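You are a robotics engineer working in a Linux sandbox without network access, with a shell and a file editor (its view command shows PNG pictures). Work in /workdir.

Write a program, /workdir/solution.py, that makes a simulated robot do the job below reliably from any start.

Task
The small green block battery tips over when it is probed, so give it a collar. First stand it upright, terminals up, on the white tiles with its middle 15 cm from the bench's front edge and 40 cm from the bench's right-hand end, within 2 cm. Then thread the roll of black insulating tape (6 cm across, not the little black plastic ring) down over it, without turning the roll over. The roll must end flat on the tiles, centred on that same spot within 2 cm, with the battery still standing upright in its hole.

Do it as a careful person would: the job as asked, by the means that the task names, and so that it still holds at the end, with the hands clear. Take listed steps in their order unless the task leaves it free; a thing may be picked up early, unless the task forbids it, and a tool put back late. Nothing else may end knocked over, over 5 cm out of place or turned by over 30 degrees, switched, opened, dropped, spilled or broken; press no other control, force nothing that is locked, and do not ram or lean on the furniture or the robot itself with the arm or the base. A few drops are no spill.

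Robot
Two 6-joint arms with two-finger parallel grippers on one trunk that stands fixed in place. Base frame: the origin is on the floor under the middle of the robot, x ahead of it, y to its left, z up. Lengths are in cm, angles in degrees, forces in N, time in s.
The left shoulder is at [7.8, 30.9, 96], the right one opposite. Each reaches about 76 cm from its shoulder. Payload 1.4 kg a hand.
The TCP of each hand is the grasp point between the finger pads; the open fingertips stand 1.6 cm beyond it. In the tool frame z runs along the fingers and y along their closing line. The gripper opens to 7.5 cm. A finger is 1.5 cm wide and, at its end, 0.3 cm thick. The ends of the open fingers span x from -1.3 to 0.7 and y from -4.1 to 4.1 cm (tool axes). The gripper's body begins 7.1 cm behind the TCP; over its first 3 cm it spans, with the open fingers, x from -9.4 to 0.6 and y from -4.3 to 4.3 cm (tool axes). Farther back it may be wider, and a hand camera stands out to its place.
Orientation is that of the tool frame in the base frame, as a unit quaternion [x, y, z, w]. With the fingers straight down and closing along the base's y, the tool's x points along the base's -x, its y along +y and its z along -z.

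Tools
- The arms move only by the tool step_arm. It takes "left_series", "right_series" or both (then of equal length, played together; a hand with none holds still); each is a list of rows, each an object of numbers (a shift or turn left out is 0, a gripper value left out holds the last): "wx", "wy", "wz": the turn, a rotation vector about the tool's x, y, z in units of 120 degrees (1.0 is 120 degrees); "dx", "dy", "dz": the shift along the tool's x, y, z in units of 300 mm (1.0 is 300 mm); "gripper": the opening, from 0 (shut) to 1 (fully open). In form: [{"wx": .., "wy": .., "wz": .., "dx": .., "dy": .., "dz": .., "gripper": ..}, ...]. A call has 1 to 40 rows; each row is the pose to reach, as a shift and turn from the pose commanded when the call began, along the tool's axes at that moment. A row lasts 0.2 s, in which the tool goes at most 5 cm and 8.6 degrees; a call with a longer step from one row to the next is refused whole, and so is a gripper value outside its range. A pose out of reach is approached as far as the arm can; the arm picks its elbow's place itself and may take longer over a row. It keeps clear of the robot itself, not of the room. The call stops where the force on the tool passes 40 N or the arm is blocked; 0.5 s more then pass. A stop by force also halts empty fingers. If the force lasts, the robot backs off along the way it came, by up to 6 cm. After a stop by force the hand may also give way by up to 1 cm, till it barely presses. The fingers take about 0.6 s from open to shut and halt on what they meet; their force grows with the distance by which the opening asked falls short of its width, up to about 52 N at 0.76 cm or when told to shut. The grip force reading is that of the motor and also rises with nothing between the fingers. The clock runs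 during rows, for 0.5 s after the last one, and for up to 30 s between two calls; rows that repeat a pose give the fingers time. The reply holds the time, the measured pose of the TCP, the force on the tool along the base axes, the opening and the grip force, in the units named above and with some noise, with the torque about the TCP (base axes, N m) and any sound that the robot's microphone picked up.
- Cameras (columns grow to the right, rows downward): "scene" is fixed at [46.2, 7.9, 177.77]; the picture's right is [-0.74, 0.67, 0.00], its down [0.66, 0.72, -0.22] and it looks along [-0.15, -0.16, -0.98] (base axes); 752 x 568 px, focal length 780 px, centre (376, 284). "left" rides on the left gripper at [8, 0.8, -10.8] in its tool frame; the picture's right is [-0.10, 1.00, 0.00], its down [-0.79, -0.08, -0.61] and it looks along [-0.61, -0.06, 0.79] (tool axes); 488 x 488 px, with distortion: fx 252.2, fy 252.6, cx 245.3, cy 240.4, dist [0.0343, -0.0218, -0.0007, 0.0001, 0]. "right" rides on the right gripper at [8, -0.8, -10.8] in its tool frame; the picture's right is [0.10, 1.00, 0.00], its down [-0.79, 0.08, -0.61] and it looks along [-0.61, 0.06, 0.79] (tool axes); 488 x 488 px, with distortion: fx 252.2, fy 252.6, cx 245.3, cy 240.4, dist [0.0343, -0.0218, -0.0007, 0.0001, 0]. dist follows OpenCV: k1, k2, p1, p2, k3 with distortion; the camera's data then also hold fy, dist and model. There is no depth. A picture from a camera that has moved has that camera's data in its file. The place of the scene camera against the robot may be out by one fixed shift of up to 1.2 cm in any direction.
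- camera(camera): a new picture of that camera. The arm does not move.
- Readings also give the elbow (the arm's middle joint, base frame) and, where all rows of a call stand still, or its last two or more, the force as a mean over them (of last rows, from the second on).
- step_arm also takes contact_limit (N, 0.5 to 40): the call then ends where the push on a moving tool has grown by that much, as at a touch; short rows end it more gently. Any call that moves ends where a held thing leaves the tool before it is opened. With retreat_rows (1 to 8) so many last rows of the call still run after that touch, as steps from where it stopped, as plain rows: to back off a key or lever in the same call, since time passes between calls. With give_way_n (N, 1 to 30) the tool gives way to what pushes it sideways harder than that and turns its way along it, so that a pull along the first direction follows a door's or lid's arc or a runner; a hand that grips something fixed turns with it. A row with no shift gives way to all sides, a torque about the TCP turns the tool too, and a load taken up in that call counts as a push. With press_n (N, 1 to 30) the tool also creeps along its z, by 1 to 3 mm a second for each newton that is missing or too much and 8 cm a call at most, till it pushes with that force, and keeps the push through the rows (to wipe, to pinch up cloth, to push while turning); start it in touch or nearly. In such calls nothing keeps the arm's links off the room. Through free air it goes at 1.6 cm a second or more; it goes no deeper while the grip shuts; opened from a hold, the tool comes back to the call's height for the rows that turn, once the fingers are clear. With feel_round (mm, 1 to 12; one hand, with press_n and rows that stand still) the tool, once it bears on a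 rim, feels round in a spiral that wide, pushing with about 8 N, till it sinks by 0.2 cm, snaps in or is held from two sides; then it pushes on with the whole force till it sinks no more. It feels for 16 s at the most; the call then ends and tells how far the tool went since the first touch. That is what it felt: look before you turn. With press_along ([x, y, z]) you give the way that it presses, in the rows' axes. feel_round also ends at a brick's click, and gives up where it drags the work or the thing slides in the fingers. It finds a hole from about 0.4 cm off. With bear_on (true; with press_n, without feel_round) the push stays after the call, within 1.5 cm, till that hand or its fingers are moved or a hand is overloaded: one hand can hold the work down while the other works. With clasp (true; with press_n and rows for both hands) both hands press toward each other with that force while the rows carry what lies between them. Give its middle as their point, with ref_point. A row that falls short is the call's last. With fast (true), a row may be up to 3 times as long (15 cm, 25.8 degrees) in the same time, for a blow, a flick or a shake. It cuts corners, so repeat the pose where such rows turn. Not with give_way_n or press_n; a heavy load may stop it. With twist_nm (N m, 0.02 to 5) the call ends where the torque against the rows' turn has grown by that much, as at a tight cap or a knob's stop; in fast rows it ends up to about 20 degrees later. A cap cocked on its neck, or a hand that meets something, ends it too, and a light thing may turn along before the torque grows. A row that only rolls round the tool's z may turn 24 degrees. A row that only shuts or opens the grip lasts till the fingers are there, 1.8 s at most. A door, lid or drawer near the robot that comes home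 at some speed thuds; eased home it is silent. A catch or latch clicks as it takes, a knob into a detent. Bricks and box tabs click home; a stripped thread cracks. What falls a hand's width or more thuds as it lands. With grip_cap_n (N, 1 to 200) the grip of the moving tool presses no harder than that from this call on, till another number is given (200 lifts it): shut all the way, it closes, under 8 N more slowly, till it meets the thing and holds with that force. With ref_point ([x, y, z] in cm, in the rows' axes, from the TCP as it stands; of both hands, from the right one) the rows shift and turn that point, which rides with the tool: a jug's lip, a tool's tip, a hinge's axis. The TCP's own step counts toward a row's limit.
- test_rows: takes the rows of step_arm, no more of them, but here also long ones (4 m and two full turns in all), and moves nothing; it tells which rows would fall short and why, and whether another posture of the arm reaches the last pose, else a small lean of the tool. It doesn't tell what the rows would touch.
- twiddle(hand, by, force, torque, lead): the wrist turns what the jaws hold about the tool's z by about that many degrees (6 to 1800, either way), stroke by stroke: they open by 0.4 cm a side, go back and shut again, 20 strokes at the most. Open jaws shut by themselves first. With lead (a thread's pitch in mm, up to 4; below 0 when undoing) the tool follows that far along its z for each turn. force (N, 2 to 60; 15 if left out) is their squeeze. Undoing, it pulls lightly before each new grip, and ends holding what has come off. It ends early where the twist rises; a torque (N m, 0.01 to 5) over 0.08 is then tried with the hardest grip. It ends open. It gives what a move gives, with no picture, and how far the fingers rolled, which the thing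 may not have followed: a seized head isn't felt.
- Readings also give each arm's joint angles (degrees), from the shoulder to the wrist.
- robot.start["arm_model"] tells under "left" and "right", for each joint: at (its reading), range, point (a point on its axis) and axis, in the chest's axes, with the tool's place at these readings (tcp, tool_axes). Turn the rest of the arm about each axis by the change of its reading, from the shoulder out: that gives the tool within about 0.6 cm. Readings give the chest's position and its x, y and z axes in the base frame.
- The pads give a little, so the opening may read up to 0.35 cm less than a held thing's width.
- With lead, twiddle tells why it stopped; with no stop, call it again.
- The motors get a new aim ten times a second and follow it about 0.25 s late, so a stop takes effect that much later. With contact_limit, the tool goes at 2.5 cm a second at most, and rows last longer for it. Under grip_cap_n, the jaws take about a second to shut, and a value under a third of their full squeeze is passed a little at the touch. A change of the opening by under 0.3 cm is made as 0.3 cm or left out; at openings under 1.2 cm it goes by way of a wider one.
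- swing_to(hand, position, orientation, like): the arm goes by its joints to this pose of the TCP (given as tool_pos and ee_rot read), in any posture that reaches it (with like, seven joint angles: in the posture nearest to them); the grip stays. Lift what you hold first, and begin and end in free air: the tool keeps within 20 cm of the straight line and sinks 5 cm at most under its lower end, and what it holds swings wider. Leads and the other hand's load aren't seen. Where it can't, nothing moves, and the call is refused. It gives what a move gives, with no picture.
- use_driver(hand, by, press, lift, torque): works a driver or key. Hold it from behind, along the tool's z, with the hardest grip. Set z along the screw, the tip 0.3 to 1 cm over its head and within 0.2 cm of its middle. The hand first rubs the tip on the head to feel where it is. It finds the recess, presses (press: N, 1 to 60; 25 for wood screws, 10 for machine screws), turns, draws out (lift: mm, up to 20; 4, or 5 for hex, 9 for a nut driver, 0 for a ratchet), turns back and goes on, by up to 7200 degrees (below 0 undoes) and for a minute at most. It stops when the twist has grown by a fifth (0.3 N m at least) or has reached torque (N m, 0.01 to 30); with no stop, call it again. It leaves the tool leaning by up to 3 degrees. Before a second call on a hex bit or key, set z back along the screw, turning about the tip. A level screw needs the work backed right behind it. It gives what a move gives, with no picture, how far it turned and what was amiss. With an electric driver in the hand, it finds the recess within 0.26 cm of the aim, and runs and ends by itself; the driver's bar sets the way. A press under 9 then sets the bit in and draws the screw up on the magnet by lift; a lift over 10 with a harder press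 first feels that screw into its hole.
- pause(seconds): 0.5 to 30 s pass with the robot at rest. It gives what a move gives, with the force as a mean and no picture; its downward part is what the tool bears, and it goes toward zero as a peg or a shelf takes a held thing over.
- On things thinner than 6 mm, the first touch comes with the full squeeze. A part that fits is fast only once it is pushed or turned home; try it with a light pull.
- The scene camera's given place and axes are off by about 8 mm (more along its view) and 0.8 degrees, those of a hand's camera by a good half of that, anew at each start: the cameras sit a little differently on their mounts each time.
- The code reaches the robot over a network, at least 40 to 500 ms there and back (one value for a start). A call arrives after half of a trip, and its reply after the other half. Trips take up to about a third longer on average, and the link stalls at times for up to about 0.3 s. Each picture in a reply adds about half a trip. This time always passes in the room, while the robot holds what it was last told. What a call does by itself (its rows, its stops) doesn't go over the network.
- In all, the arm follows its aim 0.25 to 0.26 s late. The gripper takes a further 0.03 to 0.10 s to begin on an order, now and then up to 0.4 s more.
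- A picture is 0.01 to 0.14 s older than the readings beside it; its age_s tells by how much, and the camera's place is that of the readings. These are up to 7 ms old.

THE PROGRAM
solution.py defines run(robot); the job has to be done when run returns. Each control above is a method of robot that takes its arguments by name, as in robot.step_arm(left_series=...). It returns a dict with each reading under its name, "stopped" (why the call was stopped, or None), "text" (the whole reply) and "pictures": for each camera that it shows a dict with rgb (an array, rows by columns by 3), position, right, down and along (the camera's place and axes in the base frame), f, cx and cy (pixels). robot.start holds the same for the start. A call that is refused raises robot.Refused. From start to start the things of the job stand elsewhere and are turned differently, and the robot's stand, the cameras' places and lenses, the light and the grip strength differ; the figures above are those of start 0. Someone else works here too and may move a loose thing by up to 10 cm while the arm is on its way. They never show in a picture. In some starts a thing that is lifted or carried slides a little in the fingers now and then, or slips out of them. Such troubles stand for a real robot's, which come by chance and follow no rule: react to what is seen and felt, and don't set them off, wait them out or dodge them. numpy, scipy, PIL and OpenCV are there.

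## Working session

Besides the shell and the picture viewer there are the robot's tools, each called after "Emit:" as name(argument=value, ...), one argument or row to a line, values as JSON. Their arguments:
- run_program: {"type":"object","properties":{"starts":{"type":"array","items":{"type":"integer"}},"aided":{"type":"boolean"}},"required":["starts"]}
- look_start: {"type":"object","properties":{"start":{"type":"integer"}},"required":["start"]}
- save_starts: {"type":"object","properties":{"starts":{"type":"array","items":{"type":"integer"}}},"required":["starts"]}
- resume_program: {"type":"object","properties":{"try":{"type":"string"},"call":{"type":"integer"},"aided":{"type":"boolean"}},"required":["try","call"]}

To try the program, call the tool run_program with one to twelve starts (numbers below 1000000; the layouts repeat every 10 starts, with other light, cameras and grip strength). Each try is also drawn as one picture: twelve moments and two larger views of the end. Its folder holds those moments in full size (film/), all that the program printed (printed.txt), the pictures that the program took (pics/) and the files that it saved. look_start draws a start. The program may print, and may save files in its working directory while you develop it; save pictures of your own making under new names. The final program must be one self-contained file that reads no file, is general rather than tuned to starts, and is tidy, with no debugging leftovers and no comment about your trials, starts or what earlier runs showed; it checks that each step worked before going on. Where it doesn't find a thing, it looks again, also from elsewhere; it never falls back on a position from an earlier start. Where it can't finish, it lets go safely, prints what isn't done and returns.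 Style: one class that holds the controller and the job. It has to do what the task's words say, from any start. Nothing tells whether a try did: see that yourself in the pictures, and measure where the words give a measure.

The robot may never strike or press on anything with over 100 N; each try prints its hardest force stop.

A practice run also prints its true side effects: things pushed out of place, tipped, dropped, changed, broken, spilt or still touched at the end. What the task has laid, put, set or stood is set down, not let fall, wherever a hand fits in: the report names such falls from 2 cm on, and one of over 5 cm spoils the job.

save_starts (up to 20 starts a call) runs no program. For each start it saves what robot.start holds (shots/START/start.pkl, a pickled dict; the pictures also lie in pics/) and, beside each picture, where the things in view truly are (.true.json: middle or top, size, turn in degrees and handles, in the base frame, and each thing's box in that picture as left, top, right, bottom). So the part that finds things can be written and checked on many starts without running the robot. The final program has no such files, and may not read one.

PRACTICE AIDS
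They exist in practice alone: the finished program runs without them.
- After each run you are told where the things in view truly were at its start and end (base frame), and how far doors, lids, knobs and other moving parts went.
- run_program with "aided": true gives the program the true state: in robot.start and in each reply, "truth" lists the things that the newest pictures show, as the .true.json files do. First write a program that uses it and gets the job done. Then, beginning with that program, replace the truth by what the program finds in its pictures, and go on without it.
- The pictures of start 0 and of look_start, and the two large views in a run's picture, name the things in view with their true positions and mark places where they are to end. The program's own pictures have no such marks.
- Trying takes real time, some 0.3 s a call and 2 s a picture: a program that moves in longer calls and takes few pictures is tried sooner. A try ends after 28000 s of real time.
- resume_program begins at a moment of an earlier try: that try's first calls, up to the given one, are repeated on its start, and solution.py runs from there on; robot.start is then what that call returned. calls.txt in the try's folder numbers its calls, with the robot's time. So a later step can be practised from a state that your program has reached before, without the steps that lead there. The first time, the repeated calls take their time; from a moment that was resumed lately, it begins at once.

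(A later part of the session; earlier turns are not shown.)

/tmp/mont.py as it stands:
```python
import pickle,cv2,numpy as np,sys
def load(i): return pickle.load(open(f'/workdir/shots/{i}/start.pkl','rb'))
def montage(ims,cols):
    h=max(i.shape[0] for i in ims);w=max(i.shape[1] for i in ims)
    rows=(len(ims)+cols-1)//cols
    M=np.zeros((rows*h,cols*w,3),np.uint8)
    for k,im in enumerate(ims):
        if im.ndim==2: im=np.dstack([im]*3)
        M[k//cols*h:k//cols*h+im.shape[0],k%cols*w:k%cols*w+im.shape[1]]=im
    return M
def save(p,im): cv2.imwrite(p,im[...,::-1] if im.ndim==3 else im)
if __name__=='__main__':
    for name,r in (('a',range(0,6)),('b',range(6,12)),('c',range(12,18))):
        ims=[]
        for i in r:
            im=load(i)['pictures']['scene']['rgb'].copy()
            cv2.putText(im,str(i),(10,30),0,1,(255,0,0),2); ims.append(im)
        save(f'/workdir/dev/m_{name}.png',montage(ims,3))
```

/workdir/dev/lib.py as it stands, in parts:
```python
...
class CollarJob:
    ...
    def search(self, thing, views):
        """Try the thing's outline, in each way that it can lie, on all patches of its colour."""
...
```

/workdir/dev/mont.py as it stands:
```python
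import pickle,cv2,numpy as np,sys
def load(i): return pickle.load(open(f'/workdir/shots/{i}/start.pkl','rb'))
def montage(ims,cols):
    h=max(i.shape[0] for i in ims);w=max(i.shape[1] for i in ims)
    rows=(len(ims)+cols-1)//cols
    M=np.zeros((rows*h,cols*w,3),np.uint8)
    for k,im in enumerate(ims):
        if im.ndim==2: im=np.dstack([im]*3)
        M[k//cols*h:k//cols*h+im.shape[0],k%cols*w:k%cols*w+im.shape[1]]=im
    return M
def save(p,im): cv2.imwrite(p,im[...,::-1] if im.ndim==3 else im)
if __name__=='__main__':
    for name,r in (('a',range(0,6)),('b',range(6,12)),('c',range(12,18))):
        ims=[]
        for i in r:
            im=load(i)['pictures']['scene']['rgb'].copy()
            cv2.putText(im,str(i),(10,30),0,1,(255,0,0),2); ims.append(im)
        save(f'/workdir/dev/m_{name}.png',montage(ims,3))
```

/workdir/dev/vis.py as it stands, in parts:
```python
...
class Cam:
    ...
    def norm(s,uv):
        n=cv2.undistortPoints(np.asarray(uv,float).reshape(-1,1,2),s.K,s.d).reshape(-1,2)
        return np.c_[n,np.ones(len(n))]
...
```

Emit:
run_program(
  starts=[217,427,437,447,457,431,432,433],
  aided=true,
)

```text
start 217: the program ran to its end; ended at 348 s after 180 calls; force stops 0; side effects: none; picture: runs/013_start217/film.png
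truly, at the start (base frame, cm): green block battery middle [56.0, 4.5, 82.0], turned 17.0 degrees; insulating tape middle [54.6, -11.6, 80.5], turned 153.0 degrees; black plastic ring middle [51.6, 16.0, 80.0], turned -90.0 degrees; black test probe middle [63.3, 10.1, 80.2], turned 91.0 degrees; red test probe middle [66.9, 8.6, 80.2], turned 87.0 degrees; black test lead middle [63.8, -20.8, 79.9]; blue test lead middle [66.5, -21.3, 79.9]
truly, at the end (base frame, cm): green block battery middle [50.9, 0.2, 82.0], turned -16.0 degrees; insulating tape middle [40.7, -3.3, 80.5], turned 161.0 degrees; black plastic ring middle [51.6, 16.0, 80.0], turned -90.0 degrees; black test lead middle [63.8, -20.8, 79.9]
truly, parts that move: multimeter range dial turns from -120 (shut) to 80 (open) degrees: 0 at the start, 0 to 0 on the way, 0 at the end; multimeter zero knob turns from -90 (shut) to 90 (open) degrees: -60 at the start, -60 to -60 on the way, -60 at the end; desoldering pump plunger slides from 0 (shut) to 85 (open) mm: -0 at the start, -0 to -0 on the way, -0 at the end
Setback: the roll of tape is no longer as it was.
Setback: the battery no longer stands on its spot.
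Setback: the battery no longer stands on its spot.
Setback: the battery no longer stands on its spot.
Setback: the battery no longer stands on its spot.
Setback: the battery no longer stands on its spot.
Not done: the battery stands on its spot, but the roll is not known to lie around it.

start 427: the program ran to its end; ended at 133 s after 74 calls; force stops 0; side effects: none; picture: runs/013_start427/film.png
truly, at the start (base frame, cm): green block battery middle [56.0, 4.5, 82.0], turned 17.0 degrees; tiled bench top [78.8, 35.5, 79.6], turned -90.0 degrees; insulating tape middle [54.6, -11.6, 80.5], turned 153.0 degrees; black test lead middle [63.8, -20.8, 79.9]; black plastic ring middle [51.6, 16.0, 80.0], turned -90.0 degrees; blue test lead middle [66.5, -21.3, 79.9]; black test probe middle [63.3, 10.1, 80.2], turned 91.0 degrees; soldering iron cord middle [67.3, 55.3, 80.5]
truly, at the end (base frame, cm): green block battery middle [49.8, 1.0, 82.0], turned 0.0 degrees; tiled bench top [78.8, 35.5, 79.6], turned -90.0 degrees; insulating tape middle [49.7, 0.8, 80.5], turned 153.0 degrees; black plastic ring middle [51.6, 16.0, 80.0], turned -90.0 degrees; black test lead middle [63.8, -20.8, 79.9]
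truly, parts that move: multimeter range dial turns from -120 (shut) to 80 (open) degrees: 0 at the start, 0 to 0 on the way, 0 at the end; multimeter zero knob turns from -90 (shut) to 90 (open) degrees: -60 at the start, -60 to -60 on the way, -60 at the end; desoldering pump plunger slides from 0 (shut) to 85 (open) mm: -0 at the start, -0 to -0 on the way, -0 at the end; red long-nose pliers handle turns from 0 (shut) to 18 (open) degrees: 18 at the start, 18 to 18 on the way, 18 at the end
Done: the battery stands on its spot, with the roll flat around it.

start 437: the program ran to its end; ended at 179 s after 80 calls; force stops 0; side effects: none; picture: runs/013_start437/film.png
truly, at the start (base frame, cm): green block battery middle [56.0, 4.5, 82.0], turned 17.0 degrees; tiled bench top [78.8, 35.5, 79.6], turned -90.0 degrees; insulating tape middle [54.6, -11.6, 80.5], turned 153.0 degrees; black plastic ring middle [51.6, 16.0, 80.0], turned -90.0 degrees; black test lead middle [63.8, -20.8, 79.9]; black test probe middle [63.3, 10.1, 80.2], turned 91.0 degrees; blue test lead middle [66.5, -21.3, 79.9]; red test probe middle [66.9, 8.6, 80.2], turned 87.0 degrees
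truly, at the end (base frame, cm): green block battery middle [49.8, 1.0, 82.0], turned -16.0 degrees; tiled bench top [78.8, 35.5, 79.6], turned -90.0 degrees; insulating tape middle [49.8, 1.0, 80.5], turned 159.0 degrees; black plastic ring middle [51.6, 16.0, 80.0], turned -90.0 degrees; black test lead middle [63.8, -20.8, 79.9]
truly, parts that move: multimeter range dial turns from -120 (shut) to 80 (open) degrees: 0 at the start, 0 to 0 on the way, 0 at the end; multimeter zero knob turns from -90 (shut) to 90 (open) degrees: -60 at the start, -60 to -60 on the way, -60 at the end; multimeter needle turns from -3 (shut) to 96 (open) degrees: -0 at the start, -0 to -0 on the way, -0 at the end; desoldering pump plunger slides from 0 (shut) to 85 (open) mm: -0 at the start, -0 to -0 on the way, -0 at the end
Done: the battery stands on its spot, with the roll flat around it.

start 447: the program ran to its end; ended at 168 s after 97 calls; force stops 0; side effects: none; picture: runs/013_start447/film.png
truly, at the start (base frame, cm): green block battery middle [56.0, 4.5, 82.0], turned 17.0 degrees; tiled bench top [78.8, 35.5, 79.6], turned -90.0 degrees; insulating tape middle [54.6, -11.6, 80.5], turned 153.0 degrees; black plastic ring middle [51.6, 16.0, 80.0], turned -90.0 degrees; black test lead middle [63.8, -20.8, 79.9]; black test probe middle [63.3, 10.1, 80.2], turned 91.0 degrees; blue test lead middle [66.5, -21.3, 79.9]; red test probe middle [66.9, 8.6, 80.2], turned 87.0 degrees
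truly, at the end (base frame, cm): green block battery middle [49.8, 1.1, 82.0], turned 0.0 degrees; insulating tape middle [49.9, 1.1, 80.5], turned 154.0 degrees; black plastic ring middle [51.6, 16.0, 80.0], turned -90.0 degrees; black test lead middle [63.8, -20.8, 79.9]
truly, parts that move: multimeter range dial turns from -120 (shut) to 80 (open) degrees: 0 at the start, 0 to 0 on the way, 0 at the end; multimeter zero knob turns from -90 (shut) to 90 (open) degrees: -60 at the start, -60 to -60 on the way, -60 at the end; desoldering pump plunger slides from 0 (shut) to 85 (open) mm: -0 at the start, -0 to -0 on the way, -0 at the end; red long-nose pliers handle turns from 0 (shut) to 18 (open) degrees: 18 at the start, 18 to 18 on the way, 18 at the end
Setback: the roll of tape is no longer as it was.
Done: the battery stands on its spot, with the roll flat around it.

start 457: the program ran to its end; ended at 155 s after 83 calls; force stops 0; side effects: none; picture: runs/013_start457/film.png
truly, at the start (base frame, cm): green block battery middle [56.0, 4.5, 82.0], turned 17.0 degrees; tiled bench top [78.8, 35.5, 79.6], turned -90.0 degrees; insulating tape middle [54.6, -11.6, 80.5], turned 153.0 degrees; black plastic ring middle [51.6, 16.0, 80.0], turned -90.0 degrees; black test lead middle [63.8, -20.8, 79.9]; black test probe middle [63.3, 10.1, 80.2], turned 91.0 degrees; blue test lead middle [66.5, -21.3, 79.9]; red test probe middle [66.9, 8.6, 80.2], turned 87.0 degrees
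truly, at the end (base frame, cm): green block battery middle [50.1, 0.9, 82.0], turned -15.0 degrees; insulating tape middle [50.1, 0.9, 80.5], turned 152.0 degrees; black plastic ring middle [51.6, 16.0, 80.0], turned -90.0 degrees; black test lead middle [63.8, -20.8, 79.9]
truly, parts that move: multimeter range dial turns from -120 (shut) to 80 (open) degrees: 0 at the start, 0 to 0 on the way, 0 at the end; multimeter zero knob turns from -90 (shut) to 90 (open) degrees: -60 at the start, -60 to -60 on the way, -60 at the end; desoldering pump plunger slides from 0 (shut) to 85 (open) mm: -0 at the start, -0 to -0 on the way, -0 at the end; red long-nose pliers handle turns from 0 (shut) to 18 (open) degrees: 18 at the start, 18 to 18 on the way, 18 at the end
Setback: the roll of tape is no longer as it was.
Done: the battery stands on its spot, with the roll flat around it.

start 431: the program ran to its end; ended at 130 s after 69 calls; force stops 0; side effects: none; picture: runs/013_start431/film.png
truly, at the start (base frame, cm): green block battery middle [43.3, 22.8, 82.0], turned -79.0 degrees; insulating tape middle [56.6, 4.9, 80.5], turned 99.0 degrees; black plastic ring middle [51.6, 29.6, 80.0], turned -90.0 degrees; black test probe middle [63.3, 5.1, 80.2], turned 91.0 degrees
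truly, at the end (base frame, cm): green block battery middle [50.0, -4.1, 82.0], turned -90.0 degrees; tiled bench top [78.8, 30.5, 79.6], turned -90.0 degrees; insulating tape middle [50.1, -4.0, 80.5], turned 97.0 degrees; black plastic ring middle [51.6, 29.6, 80.0], turned -90.0 degrees; black test lead middle [63.8, -25.8, 79.9]; blue test lead middle [66.5, -26.3, 79.9]
truly, parts that move: multimeter range dial turns from -120 (shut) to 80 (open) degrees: 0 at the start, 0 to 0 on the way, 0 at the end
Done: the battery stands on its spot, with the roll flat around it.

start 432: the program ran to its end; ended at 121 s after 64 calls; force stops 0; side effects: none; picture: runs/013_start432/film.png
truly, at the start (base frame, cm): green block battery middle [40.5, 6.6, 82.0], turned -177.0 degrees; insulating tape middle [34.3, -8.2, 80.5], turned -59.0 degrees; black plastic ring middle [40.4, 12.0, 80.0], turned -90.0 degrees; black test probe middle [58.3, 0.1, 80.2], turned 91.0 degrees; black test lead middle [58.8, -30.8, 79.9]; soldering iron cord middle [62.3, 45.3, 80.5]; red test probe middle [61.9, -1.4, 80.2], turned 87.0 degrees; blue test lead middle [61.5, -31.3, 79.9]; blue rag middle [67.9, 43.0, 81.0], its own corners [[71.0, 49.2, 79.7], [79.5, 37.4, 81.7], [69.2, 40.5, 83.4], [57.6, 53.6, 80.0]], 27% lying open
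truly, at the end (base frame, cm): green block battery middle [44.7, -9.0, 82.0], turned 180.0 degrees; tiled bench top [73.8, 25.5, 79.6], turned -90.0 degrees; insulating tape middle [44.8, -8.9, 80.5], turned -58.0 degrees; black plastic ring middle [40.4, 12.0, 80.0], turned -90.0 degrees; black test lead middle [58.8, -30.8, 79.9]; blue test lead middle [61.5, -31.3, 79.9]; soldering iron cord middle [62.3, 45.3, 80.5]; blue rag middle [67.9, 43.0, 81.0], its own corners [[71.0, 49.2, 79.7], [79.5, 37.4, 81.7], [69.2, 40.5, 83.4], [57.6, 53.6, 80.0]], 27% lying open
truly, parts that move: multimeter range dial turns from -120 (shut) to 80 (open) degrees: 0 at the start, 0 to 0 on the way, 0 at the end; multimeter zero knob turns from -90 (shut) to 90 (open) degrees: -60 at the start, -60 to -60 on the way, -60 at the end
Done: the battery stands on its spot, with the roll flat around it.

start 433: the program ran to its end; ended at 176 s after 84 calls; force stops 0; side effects: none; picture: runs/013_start433/film.png
truly, at the start (base frame, cm): green block battery middle [42.6, 25.2, 82.0], turned -49.0 degrees; insulating tape middle [53.0, -13.5, 80.5], turned 96.0 degrees; black plastic ring middle [49.8, 22.0, 80.0], turned -90.0 degrees
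truly, at the end (base frame, cm): green block battery middle [54.8, 1.0, 82.0], turned -45.0 degrees; tiled bench top [83.8, 35.5, 79.6], turned -90.0 degrees; insulating tape middle [54.8, 1.0, 80.5], turned 108.0 degrees; black plastic ring middle [49.8, 22.0, 80.0], turned -90.0 degrees
truly, parts that move: multimeter range dial turns from -120 (shut) to 80 (open) degrees: 0 at the start, 0 to 0 on the way, 0 at the end; multimeter zero knob turns from -90 (shut) to 90 (open) degrees: -60 at the start, -60 to -60 on the way, -60 at the end; desoldering pump plunger slides from 0 (shut) to 85 (open) mm: -0 at the start, -0 to -0 on the way, -0 at the end
Setback: the roll of tape is no longer as it was.
Done: the battery stands on its spot, with the roll flat around it.
```

```bash
cd /workdir/dev; python audit.py 013; cat ../runs/013_start217/trace.txt | cut -c1-170
```

```text
217 181 [-0.  -0.6  0. ] ['24:B slid 1.1@2.3', '45:R moved 9.4', '89:R slid 0.4@1.0'] []
427 75 [ 0.2 -0.1 -0.4] [] []
431 70 [-0.2  0.1 -0.1] [] []
432 65 [ 0.2 -0.  -0.4] [] []
433 85 [ 0.1  0.  -0.2] ['41:R moved 8.9'] []
437 81 [-0.1 -0.5  0.1] [] []
447 98 [-0.1 -0.5  0.1] ['42:R moved 7.2'] []
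457 84 [-0.  -0.6  0.1] ['44:R moved 6.3'] []
[10] find_bench [49.7   0.3  79.75] {'height': np.float64(79.75), 'joints': array([15. ,  9.7]), 'corner': array([ 34.7, -39.7])}
[15] look l n2 d0.66/1.2 B [6.3  3.68 2.25] t0 y17 R [  4.82 -12.52   0.97] t0 y0
[17] settle miss [-0.02 -0.07 -0.16] 0.2
[18] look l n2 d0.23/0.1 B [6.25 3.62 2.27] t0 y17 R [  4.82 -12.52   0.97] t0 y0
[19] settle miss [-0.06 -0.03 -0.03] 0.1
[20] look l n2 d0.13/0.1 B [6.17 3.58 2.28] t0 y18 R [  4.82 -12.52   0.97] t0 y0
[20] settle miss [ 0.   -0.07  0.07] 0.3
[23] look l n2 d0.22/0.2 B held [5.77 3.55 3.42] t0.8 in[0.15 0.03 1.09] R [  4.82 -12.52   0.97] t0 y0
[23] pick left battery h15 l28 gap 1.7
[24] carry miss [-0.02  0.12  1.26]
[25] look l n3 d0.40/0.4 B held [0.53 0.22 2.28] t11.1 in[0.41 0.02 2.14] R [  4.71 -12.51   0.97] t0 y0
[26] settle miss [-0.21  0.15 -0.23] 0.7
[27] look l n3 d0.13/0.2 B held [-0.23  0.13  2.63] t0.3 in[0.42 0.02 2.11] R [  4.71 -12.45   0.97] t0 y0
[29] look l n3 d0.13/0.1 B held [ 0.11 -0.17  2.6 ] t1.3 in[0.43 0.02 2.09] R [  4.68 -12.41   0.97] t0 y0
[31] look l n3 d0.03/0.1 B held [ 0.28 -0.33  2.56] t2.9 in[0.44 0.02 2.08] R [  4.64 -12.44   0.97] t0 y0
[33] look l n3 d0.01/0.0 B held [ 0.45 -0.46  2.58] t4.2 in[0.44 0.02 2.08] R [  4.65 -12.48   0.96] t0 y0
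[38] look l n3 d0.17/0.1 B [ 1.19 -0.74  2.26] t0 y-15 R [  4.83 -12.5    0.97] t0 y0
[43] look r n3 d0.26/0.7 B [ 1.2  -0.76  2.26] t0 y-16 R [  4.89 -12.49   0.93] t0 y0
[45] settle miss [-0.01 -0.01  0.08] 0.2
[46] look r n3 d0.24/0.3 B [ 1.2  -0.78  2.27] t0 y-16 R [-1.45 -5.5   0.94] t0 y0
[46] pick right roll of tape h30 l28 gap 7.51
[50] look r n3 d0.08/0.1 B [ 1.17 -0.79  2.26] t0 y-16 R [-1.48 -5.51  0.94] t0 y0
[53] look r n5 d0.32/0.3 B [ 1.17 -0.75  2.26] t0 y-16 R [-1.5  -5.52  0.95] t0 y0
[55] settle miss [-0.02 -0.07 -0.  ] 0.2
[56] look r n4 d0.30/0.3 B [ 1.12 -0.78  2.27] t0 y-16 R [-1.51 -5.51  0.95] t0 y-0
[57] settle miss [-0.03 -0.02 -0.09] 0.4
[58] look r n3 d0.08/0.0 B [ 1.12 -0.78  2.27] t0 y-16 R [-1.47 -5.53  0.95] t0 y0
[58] settle miss [-0.04 -0.09 -0.1 ] 0.4
[61] look r n5 d0.06/0.2 B [ 1.12 -0.78  2.27] t0 y-16 R held [-1.56 -5.58  2.19] t0.3 in[-0.  -0.   1.1]
[61] pick right roll of tape h30 l20 gap 5.99
[62] carry miss [ 0.1  -0.02  1.43]
[63] look r n5 d0.03/0.1 B [ 1.12 -0.78  2.27] t0 y-16 R held [-8.9  -4.34  2.38] t0.2 in[-0.01 -0.    1.11]
[64] settle miss [-0.09 -0.07 -0.18] 0.5
[65] look r n3 d0.07/0.2 B [ 1.16 -0.77  2.27] t0 y-16 R held [-9.07 -4.4   1.54] t0.4 in[ 0.01 -0.    1.08]
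[67] look r n4 d0.03/0.0 B [ 1.16 -0.77  2.27] t0 y-16 R held [-8.96 -4.3   0.95] t0.2 in[ 0.   -0.    1.09]
[71] look r n6 d0.15/0.1 B [ 1.16 -0.77  2.27] t0 y-16 R [-8.97 -4.27  0.96] t0 y0
[76] look l n4 d0.17/0.0 B [ 1.17 -0.74  2.27] t0 y-16 R [-8.97 -4.27  0.96] t0 y0
[78] settle miss [ 0.04 -0.2   0.22] 0.4
[79] look l n3 d0.23/0.2 B [ 1.17 -0.78  2.27] t0 y-16 R [-8.97 -4.3   0.96] t0 y0
[80] settle miss [-0.01 -0.07  0.06] 0.4
[81] look l n2 d0.11/0.2 B [ 1.17 -0.78  2.27] t0 y-16 R [-8.95 -4.32  0.95] t0 y0
[81] settle miss [0.06 0.01 0.06] 0.4
[84] look l n2 d0.17/0.2 B [ 1.26 -0.75  2.27] t0 y-16 R held [-9.2  -4.14  1.81] t0.6 in[0.18 0.   1.27]
[84] pick left roll of tape h-45 l20 gap 6.1
[85] carry miss [-0.09 -0.03  1.22]
[86] look l n2 d0.10/0.1 B [ 1.17 -0.78  2.27] t0 y-16 R held [-9.03 -4.38  2.25] t0.1 in[0.18 0.   1.27]
[87] settle miss [-0.07  0.03 -0.1 ] 0.2
[88] look l n2 d0.04/0.1 B [ 1.2  -0.77  2.27] t0 y-16 R held [-9.08 -4.28  1.58] t0.1 in[0.18 0.   1.27]
[90] look l n2 d0.01/0.1 B [ 1.2  -0.77  2.27] t0 y-16 R held [-8.89 -4.25  0.98] t0.4 in[-0.14  0.    1.03]
[94] look l n4 d0.12/0.1 B [ 1.18 -0.73  2.27] t0 y-16 R [-8.88 -4.25  0.97] t0 y0
[97] look l n4 d0.09/0.1 B [ 1.16 -0.74  2.26] t0 y-16 R [-8.89 -4.25  0.96] t0 y0
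[99] settle miss [-0.02 -0.08  0.09] 0.2
[100] look l n3 d0.06/0.1 B [ 1.17 -0.76  2.27] t0 y-16 R [-8.88 -4.26  0.96] t0 y0
[101] settle miss [0.04 0.02 0.04] 0.4
[102] look l n2 d0.02/0.2 B [ 1.17 -0.76  2.27] t0 y-16 R [-8.87 -4.25  0.97] t0 y0
[102] settle miss [0.03 0.03 0.05] 0.3
[105] look l n2 d0.13/0.2 B [ 1.29 -0.72  2.27] t0 y-16 R held [-9.18 -3.97  2.26] t1.1 in[ 0.04 -0.    0.85]
[105] pick left roll of tape h-45 l20 gap 6.1
[106] carry miss [0.06 0.05 1.43]
[107] look l n2 d0.01/0.0 B [ 1.24 -0.72  2.27] t0 y-16 R held [-8.82 -4.36  2.3 ] t0.9 in[-0.08  0.    0.99]
[108] settle miss [-0.16  0.05 -0.12] 0.4
[109] look l n2 d0.10/0.1 B [ 1.22 -0.71  2.27] t0 y-16 R held [-9.09 -4.26  1.59] t0.2 in[-0.09  0.    1.01]
[111] look l n2 d0.04/0.1 B [ 1.23 -0.68  2.27] t0 y-16 R held [-9.03 -4.29  0.99] t0.1 in[-0.08  0.    1.  ]
[115] look l n4 d0.19/0.2 B [ 1.18 -0.73  2.27] t0 y-16 R [-9.04 -4.35  0.97] t0 y-0
[118] look l n4 d0.06/0.1 B [ 1.17 -0.74  2.27] t0 y-16 R [-9.04 -4.36  0.97] t0 y-0
[120] settle miss [ 0.03 -0.04  0.04] 0.4
[121] look l n3 d0.12/0.1 B [ 1.17 -0.78  2.27] t0 y-16 R [-9.03 -4.4   0.95] t0 y-0
[122] settle miss [ 0.04  0.01 -0.05] 0.2
[123] look l n2 d0.06/0.1 B [ 1.17 -0.78  2.27] t0 y-16 R [-9.01 -4.4   0.95] t0 y-0
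[123] settle miss [ 0.07  0.04 -0.07] 0.2
[126] look l n2 d0.12/0.2 B [ 1.22 -0.76  2.27] t0 y-16 R held [-9.19 -4.24  2.29] t0.9 in[-0.1   0.    0.94]
[126] pick left roll of tape h-45 l20 gap 6.1
[127] carry miss [-0.14  0.1   1.42]
[128] look l n2 d0.08/0.1 B [ 1.23 -0.74  2.27] t0 y-16 R held [-9.26 -4.19  2.45] t0.7 in[-0.03 -0.    0.85]
[129] settle miss [-0.04  0.04 -0.03] 0.3
[130] look l n2 d0.11/0.1 B [ 1.18 -0.74  2.27] t0 y-16 R held [-8.92 -4.34  1.66] t0.5 in[-0.11 -0.    0.94]
[132] look l n2 d0.05/0.1 B [ 1.18 -0.76  2.27] t0 y-16 R held [-8.87 -4.35  1.  ] t0.5 in[-0.18  0.    1.03]
[136] look l n4 d0.20/0.3 B [ 1.18 -0.72  2.27] t0 y-16 R [-8.89 -4.32  0.97] t0 y-0
[139] look l n3 d0.11/0.1 B [ 1.16 -0.72  2.26] t0 y-16 R [-8.89 -4.32  0.96] t0 y-0
[141] settle miss [0.08 0.02 0.08] 0.2
[142] look l n3 d0.09/0.2 B [ 1.16 -0.76  2.27] t0 y-16 R [-8.89 -4.35  0.96] t0 y-0
[143] settle miss [-0.03  0.04 -0.05] 0.1
[144] look l n2 d0.11/0.1 B [ 1.16 -0.76  2.27] t0 y-16 R [-8.88 -4.36  0.96] t0 y-0
[144] settle miss [ 0.05  0.11 -0.07] 0.3
[147] look l n2 d0.14/0.2 B [ 1.23 -0.75  2.27] t0 y-16 R held [-8.99 -4.18  2.26] t0.6 in[ 0.06 -0.    1.04]
[147] pick left roll of tape h-45 l20 gap 6.1
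[148] carry miss [-0.02  0.09  1.45]
[149] look l n2 d0.01/0.0 B [ 1.23 -0.74  2.27] t0 y-16 R held [-8.99 -4.23  2.39] t0.2 in[0.04 0.01 1.06]
[150] settle miss [-0.16  0.08 -0.3 ] 0.3
[151] look l n2 d0.09/0.1 B [ 1.2  -0.74  2.27] t0 y-16 R held [-9.11 -4.25  1.42] t0.1 in[0.02 0.   1.09]
[153] look l n2 d0.03/0.2 B [ 1.2  -0.74  2.27] t0 y-16 R held [-9.05 -4.29  0.96] t0.1 in[0.02 0.01 1.08]
[157] look l n4 d0.12/0.3 B [ 1.17 -0.73  2.27] t0 y-16 R [-9.07 -4.3   0.97] t0 y-0
[160] look l n4 d0.06/0.1 B [ 1.16 -0.74  2.26] t0 y-16 R [-9.07 -4.31  0.96] t0 y-0
[162] settle miss [ 0.13 -0.12  0.22] 0.4
[163] look l n3 d0.04/0.2 B [ 1.17 -0.76  2.27] t0 y-16 R [-9.06 -4.33  0.96] t0 y-0
[164] settle miss [ 0.02 -0.03  0.12] 0.2
[165] look l n2 d0.01/0.1 B [ 1.17 -0.76  2.27] t0 y-16 R [-9.04 -4.33  0.95] t0 y-0
[166] settle miss [-0.04  0.03 -0.04] 0.2
[169] look l n2 d0.12/0.2 B [ 1.24 -0.73  2.27] t0 y-16 R held [-9.14 -4.18  2.37] t0.6 in[ 0.19 -0.    1.02]
[169] pick left roll of tape h-45 l20 gap 6.1
[170] carry miss [-0.08  0.01  1.51]
[171] look l n2 d0.02/0.1 B [ 1.2  -0.74  2.27] t0 y-16 R held [-8.98 -4.36  2.39] t0.2 in[0.1  0.   1.13]
[172] settle miss [-0.2   0.17 -0.23] 0.6
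[173] look l n2 d0.09/0.1 B [ 1.18 -0.72  2.27] t0 y-16 R held [-9.13 -4.16  1.48] t0.3 in[0.07 0.   1.17]
[175] look l n2 d0.04/0.2 B [ 1.2  -0.73  2.27] t0 y-16 R held [-9.03 -4.19  0.97] t0.2 in[0.07 0.   1.16]
[179] look l n4 d0.19/0.2 B [ 1.18 -0.72  2.27] t0 y-16 R [-9.04 -4.19  0.98] t0 y-0
```

View /workdir/runs/013_start217/film.png

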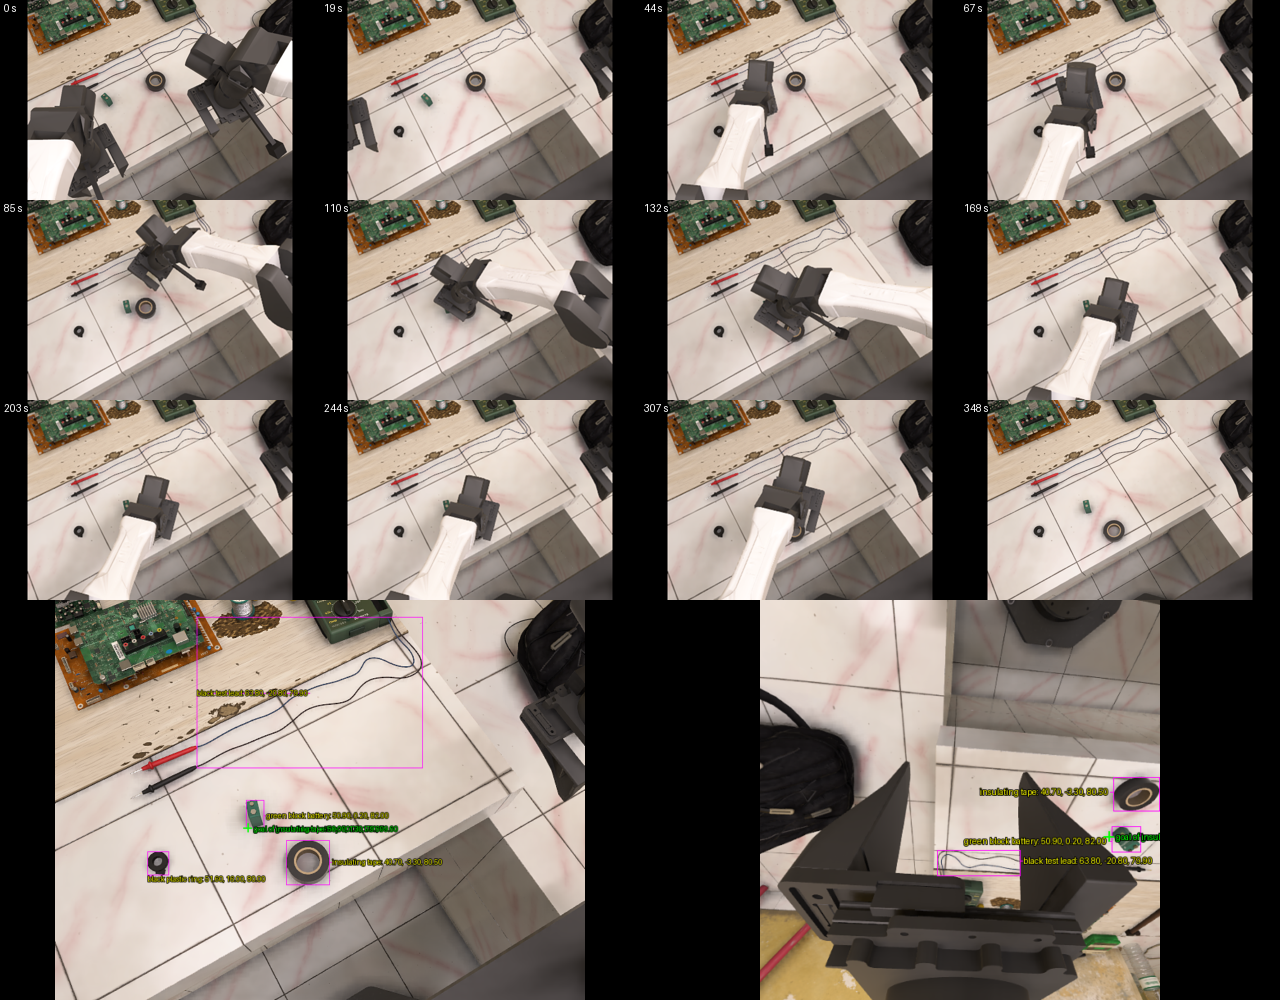

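```bash
cd /workdir/dev; cat tr.py strip.py; python tr.py 013_start217 20 39; python strip.py 013_start217 23 25 27 29 31 33
```

```text
import pickle,sys
L=pickle.load(open(f'/workdir/runs/{sys.argv[1]}/log.pkl','rb'))
for i in range(int(sys.argv[2]),min(int(sys.argv[3]),len(L))):
    n,k,q=L[i];h=k.get('hand') or k.get('camera') or ('left' if 'left_series' in k else 'right')
    T=[(t['name'][:5],t.get('centre'),t.get('turn'),t.get('size')) for t in q.get('truth',[]) if t['name'] in('green block battery','insulating tape')]
    print(i,n[:5],h[0],len(k.get(h+'_series',[])),q.get(h+'_tool_pos'),q.get(h+'_finger_gap'),q.get(h+'_contact_force'),T if q.get('pictures') else '',[l for l in q.get('text','').split('\n') if 'sound' in l.lower() or 'thud' in l])
# strip.py RUN calls... : the pictures of these calls
import pickle,sys
from mont import *
L=pickle.load(open(f'/workdir/runs/{sys.argv[1]}/log.pkl','rb'));ims=[]
for i in map(int,sys.argv[2:]):
    im=list(L[i][2]['pictures'].values())[0]['rgb'][0:330,79:409].copy();cv2.putText(im,str(i),(5,25),0,.8,(255,0,255),2);ims.append(im)
save('m_a.png',montage(ims,5))
20 step_ l 2 [55.31, 2.55, 84.37] 1.7 [-2.0, 1.8, 0.9]  []
21 step_ l 10 [55.16, 2.69, 85.46] 1.7 [1.2, -0.2, -2.4]  []
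22 camer l 0 None None None [('green', [55.8, 4.6, 83.0], None, [2.6, 1.8, 4.8]), ('insul', [54.6, -11.6, 80.5], None, [6.2, 6.2, 1.9])] []
23 step_ l 16 [49.17, -0.58, 85.67] 1.7 [6.6, -2.9, -0.6]  []
24 camer l 0 None None None [('green', [50.3, 1.1, 82.0], None, [2.6, 1.8, 4.8]), ('insul', [54.6, -11.6, 80.5], None, [6.2, 6.2, 1.9])] []
25 step_ l 10 [47.84, -0.44, 86.24] 1.7 [3.2, -3.0, -1.5]  []
26 camer l 0 None None None [('green', [49.5, 1.1, 82.3], None, [2.6, 1.8, 4.8]), ('insul', [54.6, -11.6, 80.5], None, [6.2, 6.2, 1.9])] []
27 step_ l 13 [48.31, -0.49, 86.09] 1.7 [-4.1, 2.7, 1.3]  []
28 camer l 0 None None None [('green', [49.9, 0.7, 82.3], None, [2.6, 1.8, 4.8]), ('insul', [54.6, -11.6, 80.5], None, [6.2, 6.2, 1.9])] []
29 step_ l 9 [48.45, -0.62, 86.01] 1.7 [0.4, 0.1, 2.6]  []
30 camer l 0 None None None [('green', [50.1, 0.6, 82.3], None, [2.6, 1.8, 4.8]), ('insul', [54.6, -11.6, 80.5], None, [6.2, 6.2, 1.9])] []
31 step_ l 8 [48.62, -0.74, 86.05] 1.7 [-0.6, -0.4, 2.6]  []
32 camer l 0 None None None [('green', [50.3, 0.5, 82.3], None, [2.6, 1.8, 4.8]), ('insul', [54.6, -11.6, 80.5], None, [6.2, 6.2, 1.9])] []
33 step_ l 7 [48.67, -0.78, 86.06] 1.7 [-0.8, 0.4, 2.7]  []
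34 step_ l 4 [48.66, -0.74, 85.8] 4.4 [-1.8, 0.3, 1.6]  []
35 step_ l 15 [48.68, -0.67, 92.81] 4.4 [0.1, 0.1, -2.4]  []
36 step_ l 2 [48.68, -0.68, 92.85] 7.47 [0.4, -0.4, -1.4]  []
37 camer l 0 None None None [('green', [50.9, 0.2, 82.0], None, [2.6, 1.8, 4.8]), ('insul', [54.6, -11.6, 80.5], None, [6.2, 6.2, 1.9])] []
38 swing l 0 [28.24, 36.91, 100.06] 7.47 [5.1, 0.1, 2.7]  []Traceback (most recent call last):
  File "/workdir/dev/strip.py", line 6, in <module>
    im=list(L[i][2]['pictures'].values())[0]['rgb'][0:330,79:409].copy();cv2.putText(im,str(i),(5,25),0,.8,(255,0,255),2);ims.append(im)
       ~~~~~~~~~~~~~~~~~~~~~~~~~~~~~~~~~~^^^
IndexError: list index out of range
```

```bash
cd /workdir/dev; python strip.py 013_start217 22 24 26 28 30 32 37; python - <<'E'
import pickle
L=pickle.load(open('/workdir/runs/013_start217/log.pkl','rb'))
for i in (24,26,28,30,32,37):
    print([t for t in L[i][2]['truth'] if t['name'].startswith('green')])
for i in (25,27,29,31):
    print(i,[{k:round(v*(120 if k[0]=='w' else 30),2) for k,v in r.items()} for r in L[i][1]['left_series']][-1], L[i][2]['left_joint angles'])
E
```

```text
[{'name': 'green block battery', 'centre': [50.3, 1.1, 82.0], 'size': [2.6, 1.8, 4.8], 'yaw': -15.0, 'tilt': 0, 'foot_top_z': [79.6, 84.5]}, {'name': 'green main board', 'centre': [90.0, 3.0, 83.4], 'size': [19.8, 15.4, 1.9], 'yaw': -93.0, 'tilt': 0, 'foot_top_z': [82.5, 84.4]}]
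[{'name': 'green block battery', 'centre': [49.5, 1.1, 82.3], 'size': [2.6, 1.8, 4.8], 'yaw': -15.0, 'tilt': 10, 'foot_top_z': [79.7, 85.0]}, {'name': 'green main board', 'centre': [90.0, 3.0, 83.4], 'size': [19.8, 15.4, 1.9], 'yaw': -93.0, 'tilt': 0, 'foot_top_z': [82.5, 84.4]}]
[{'name': 'green block battery', 'centre': [49.9, 0.7, 82.3], 'size': [2.6, 1.8, 4.8], 'yaw': -15.0, 'tilt': 11, 'foot_top_z': [79.7, 84.9]}, {'name': 'green main board', 'centre': [90.0, 3.0, 83.4], 'size': [19.8, 15.4, 1.9], 'yaw': -93.0, 'tilt': 0, 'foot_top_z': [82.5, 84.4]}]
[{'name': 'green block battery', 'centre': [50.1, 0.6, 82.3], 'size': [2.6, 1.8, 4.8], 'yaw': -15.0, 'tilt': 12, 'foot_top_z': [79.6, 84.9]}, {'name': 'green main board', 'centre': [90.0, 3.0, 83.4], 'size': [19.8, 15.4, 1.9], 'yaw': -93.0, 'tilt': 0, 'foot_top_z': [82.5, 84.4]}]
[{'name': 'green block battery', 'centre': [50.3, 0.5, 82.3], 'size': [2.6, 1.8, 4.8], 'yaw': -15.0, 'tilt': 13, 'foot_top_z': [79.6, 84.9]}, {'name': 'green main board', 'centre': [90.0, 3.0, 83.4], 'size': [19.8, 15.4, 1.9], 'yaw': -93.0, 'tilt': 0, 'foot_top_z': [82.5, 84.4]}]
[{'name': 'green block battery', 'centre': [50.9, 0.2, 82.0], 'size': [2.6, 1.8, 4.8], 'yaw': -16.0, 'tilt': 0, 'foot_top_z': [79.6, 84.4]}, {'name': 'green main board', 'centre': [90.0, 3.0, 83.4], 'size': [19.8, 15.4, 1.9], 'yaw': -93.0, 'tilt': 0, 'foot_top_z': [82.5, 84.4]}]
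25 {'wx': -0.64, 'wy': -10.86, 'wz': -0.24, 'dx': 0.51, 'dy': -0.08, 'dz': -1.21} [39.5, 32.5, 0.0, 99.1, 5.3, 105.5, 17.7]
27 {'wx': -0.11, 'wy': 0.84, 'wz': -0.96, 'dx': 0.63, 'dy': 0.25, 'dz': 1.34} [39.2, 33.0, 0.0, 99.3, 3.7, 105.2, 17.8]
29 {'wx': -0.08, 'wy': 0.24, 'wz': 0.07, 'dx': 0.78, 'dy': 0.19, 'dz': 0.21} [39.2, 33.0, 0.0, 99.9, 2.1, 105.2, 17.8]
31 {'wx': 0.27, 'wy': -0.84, 'wz': -0.24, 'dx': -0.13, 'dy': -0.08, 'dz': 0.12} [39.2, 33.1, 0.0, 100.3, 1.0, 105.3, 17.8]
```

View /workdir/dev/m_a.png

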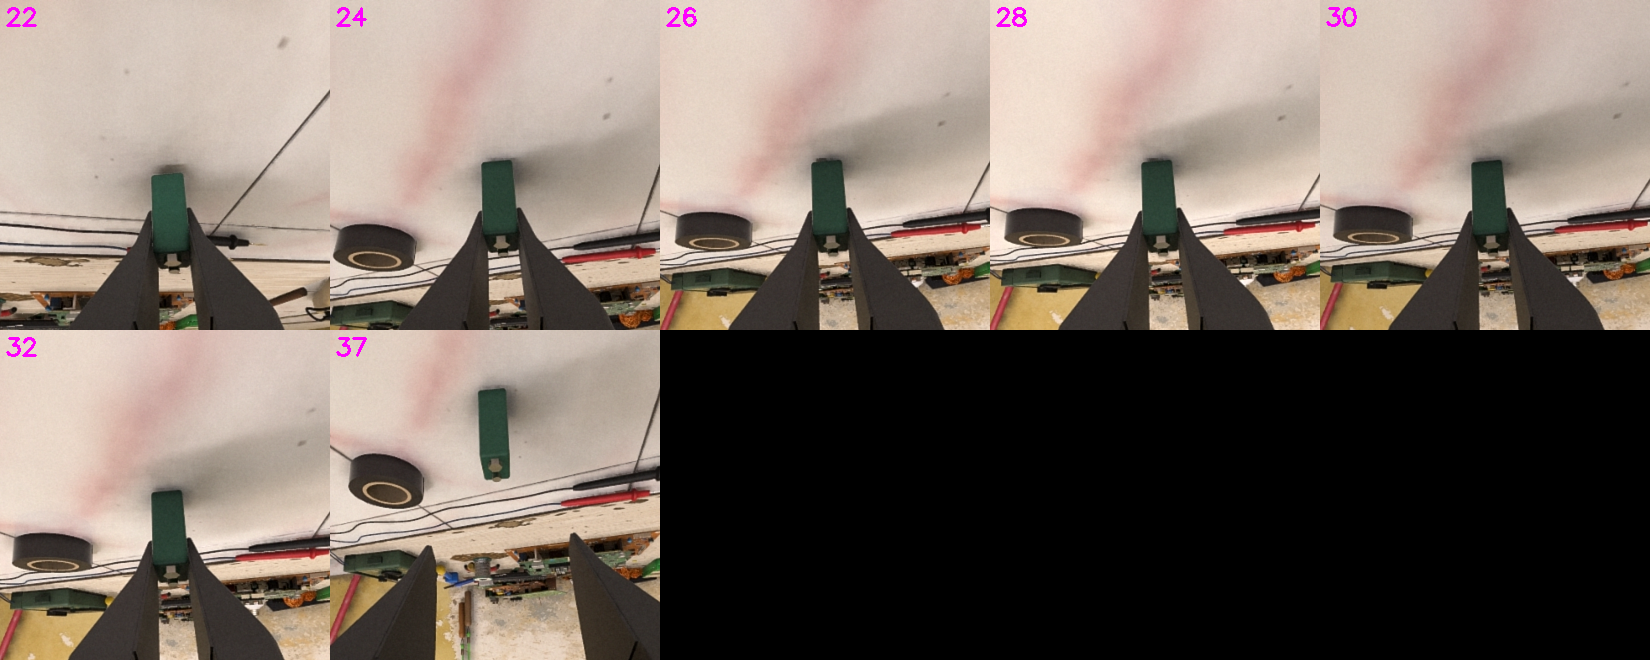

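```bash
cd /workdir/dev; cat > t39.py <<'E'
import re,sys,glob,pickle
import numpy as np
np.set_printoptions(precision=1,suppress=True)
for d in sorted(glob.glob('/workdir/runs/0*_start*')):
    try: T=open(d+'/trace.txt').read().splitlines();L=pickle.load(open(d+'/log.pkl','rb'))
    except Exception: continue
    out=[];flag=False;prev=None
    for l in T:
        if ' look ' not in l: continue
        m=re.search(r' B held \[(.*?)\] t([\d.]+) in\[(.*?)\]',l)
        if not m: prev=None;continue
        i=int(l[1:l.index(']')])-1;tr=[t for t in L[i][2].get('truth',[]) if t['name']=='green block battery']
        v=np.array(m[3].split(),float)
        if prev is not None and np.linalg.norm(v-prev)>0.4: flag=True
        if tr and abs(tr[0].get('tilt',0)-float(m[2]))>4: flag=True
        prev=v
        out.append(f"{i}:g{L[i-1][2].get('left_finger_gap',0):.1f}/{L[i-1][2].get('right_finger_gap',0):.1f} t{m[2]}/{tr[0].get('tilt') if tr else '-'} {v[[0,2]]}")
    if flag: print(d[-12:],*out[:7],sep='  ')
E
python t39.py
```

```text
s/007_start3  18:g1.7/7.5 t0.2/- [0.1 1. ]  20:g1.7/7.5 t0.5/- [0.1 1. ]  22:g1.7/7.5 t10.5/- [0.3 1.3]  24:g1.7/7.5 t1.1/- [-0.3  1.4]
s/007_start4  22:g1.7/7.5 t0.3/- [0.3 1.1]  24:g1.6/7.5 t9.6/- [1.5 2.4]  29:g1.6/7.5 t10.2/- [1.5 2.5]  31:g1.6/7.5 t0.8/- [1.5 2.5]
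s/007_start5  19:g2.6/7.5 t0.4/- [0.1 0.9]  21:g2.6/7.5 t0.6/- [0.1 0.9]  23:g2.6/7.5 t21.7/- [0.5 0.8]
008_start102  22:g7.5/2.6 t0.3/- [0.4 2.3]  24:g7.5/2.6 t1.5/- [0.7 3.6]  26:g7.5/2.6 t0.3/- [0.6 3.6]  28:g7.5/2.6 t0.7/- [0.6 3.6]
010_start304  18:g1.7/7.5 t0.7/1 [0.4 1. ]  49:g4.8/7.5 t91.6/90 [0. 1.]  65:g7.5/4.8 t90.7/90 [-0.8  2.2]  66:g0.0/0.0 t90.5/90 [-0.9  2.3]  87:g4.8/7.5 t90.0/90 [0.  0.9]  89:g4.8/7.5 t90.3/90 [0.5 1.3]  90:g0.0/0.0 t90.3/90 [0.5 1.3]
010_start307  18:g2.6/7.5 t0.6/1 [0.1 1.1]  37:g2.6/7.5 t89.7/89 [-0.2  1.8]  40:g2.5/7.5 t11.0/2 [-0.9  3.1]  43:g2.5/7.5 t0.4/9 [-1.   3.3]  45:g2.5/7.5 t0.3/9 [-1.   3.4]  59:g1.7/7.5 t0.1/0 [-0.1  1.1]  61:g1.7/7.5 t0.2/1 [-0.1  1.4]
011_start311  17:g2.6/7.5 t0.7/0 [0.5 2. ]  18:g0.0/0.0 t1.0/0 [0.5 2. ]  20:g2.6/7.5 t1.4/0 [0.5 2. ]  34:g2.6/7.5 t0.5/0 [0.4 1.8]  36:g2.5/7.5 t10.3/1 [1.  2.6]  39:g2.5/7.5 t1.6/11 [1.  2.6]  41:g2.5/7.5 t2.2/10 [1.1 2.6]
011_start312  18:g7.5/2.6 t0.4/1 [-0.1  1.1]  20:g7.5/2.6 t0.9/0 [-0.   2.3]  22:g7.5/2.6 t0.8/0 [0.1 2.8]  24:g7.5/2.6 t0.6/1 [0.1 2.8]
011_start316  17:g2.6/7.5 t0.5/0 [0.1 1. ]  19:g2.6/7.5 t10.7/1 [0.5 2.2]  21:g2.6/7.5 t0.1/11 [0.6 2.2]  23:g2.6/7.5 t1.2/11 [0.6 2.1]  25:g2.6/7.5 t2.6/12 [0.6 2.1]  27:g2.6/7.5 t3.8/12 [0.6 2.1]
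012_start425  17:g2.6/7.5 t0.9/1 [-0.   0.9]  19:g2.5/7.5 t8.1/2 [1.3 2.8]  22:g2.5/7.5 t1.9/10 [1.3 2.7]  24:g2.5/7.5 t2.1/9 [1.4 2.7]  26:g2.5/7.5 t3.8/9 [1.4 2.7]
013_start217  22:g1.7/7.5 t0.8/1 [0.1 1.1]  24:g1.7/7.5 t11.1/0 [0.4 2.1]  26:g1.7/7.5 t0.3/10 [0.4 2.1]  28:g1.7/7.5 t1.3/11 [0.4 2.1]  30:g1.7/7.5 t2.9/12 [0.4 2.1]  32:g1.7/7.5 t4.2/13 [0.4 2.1]
```

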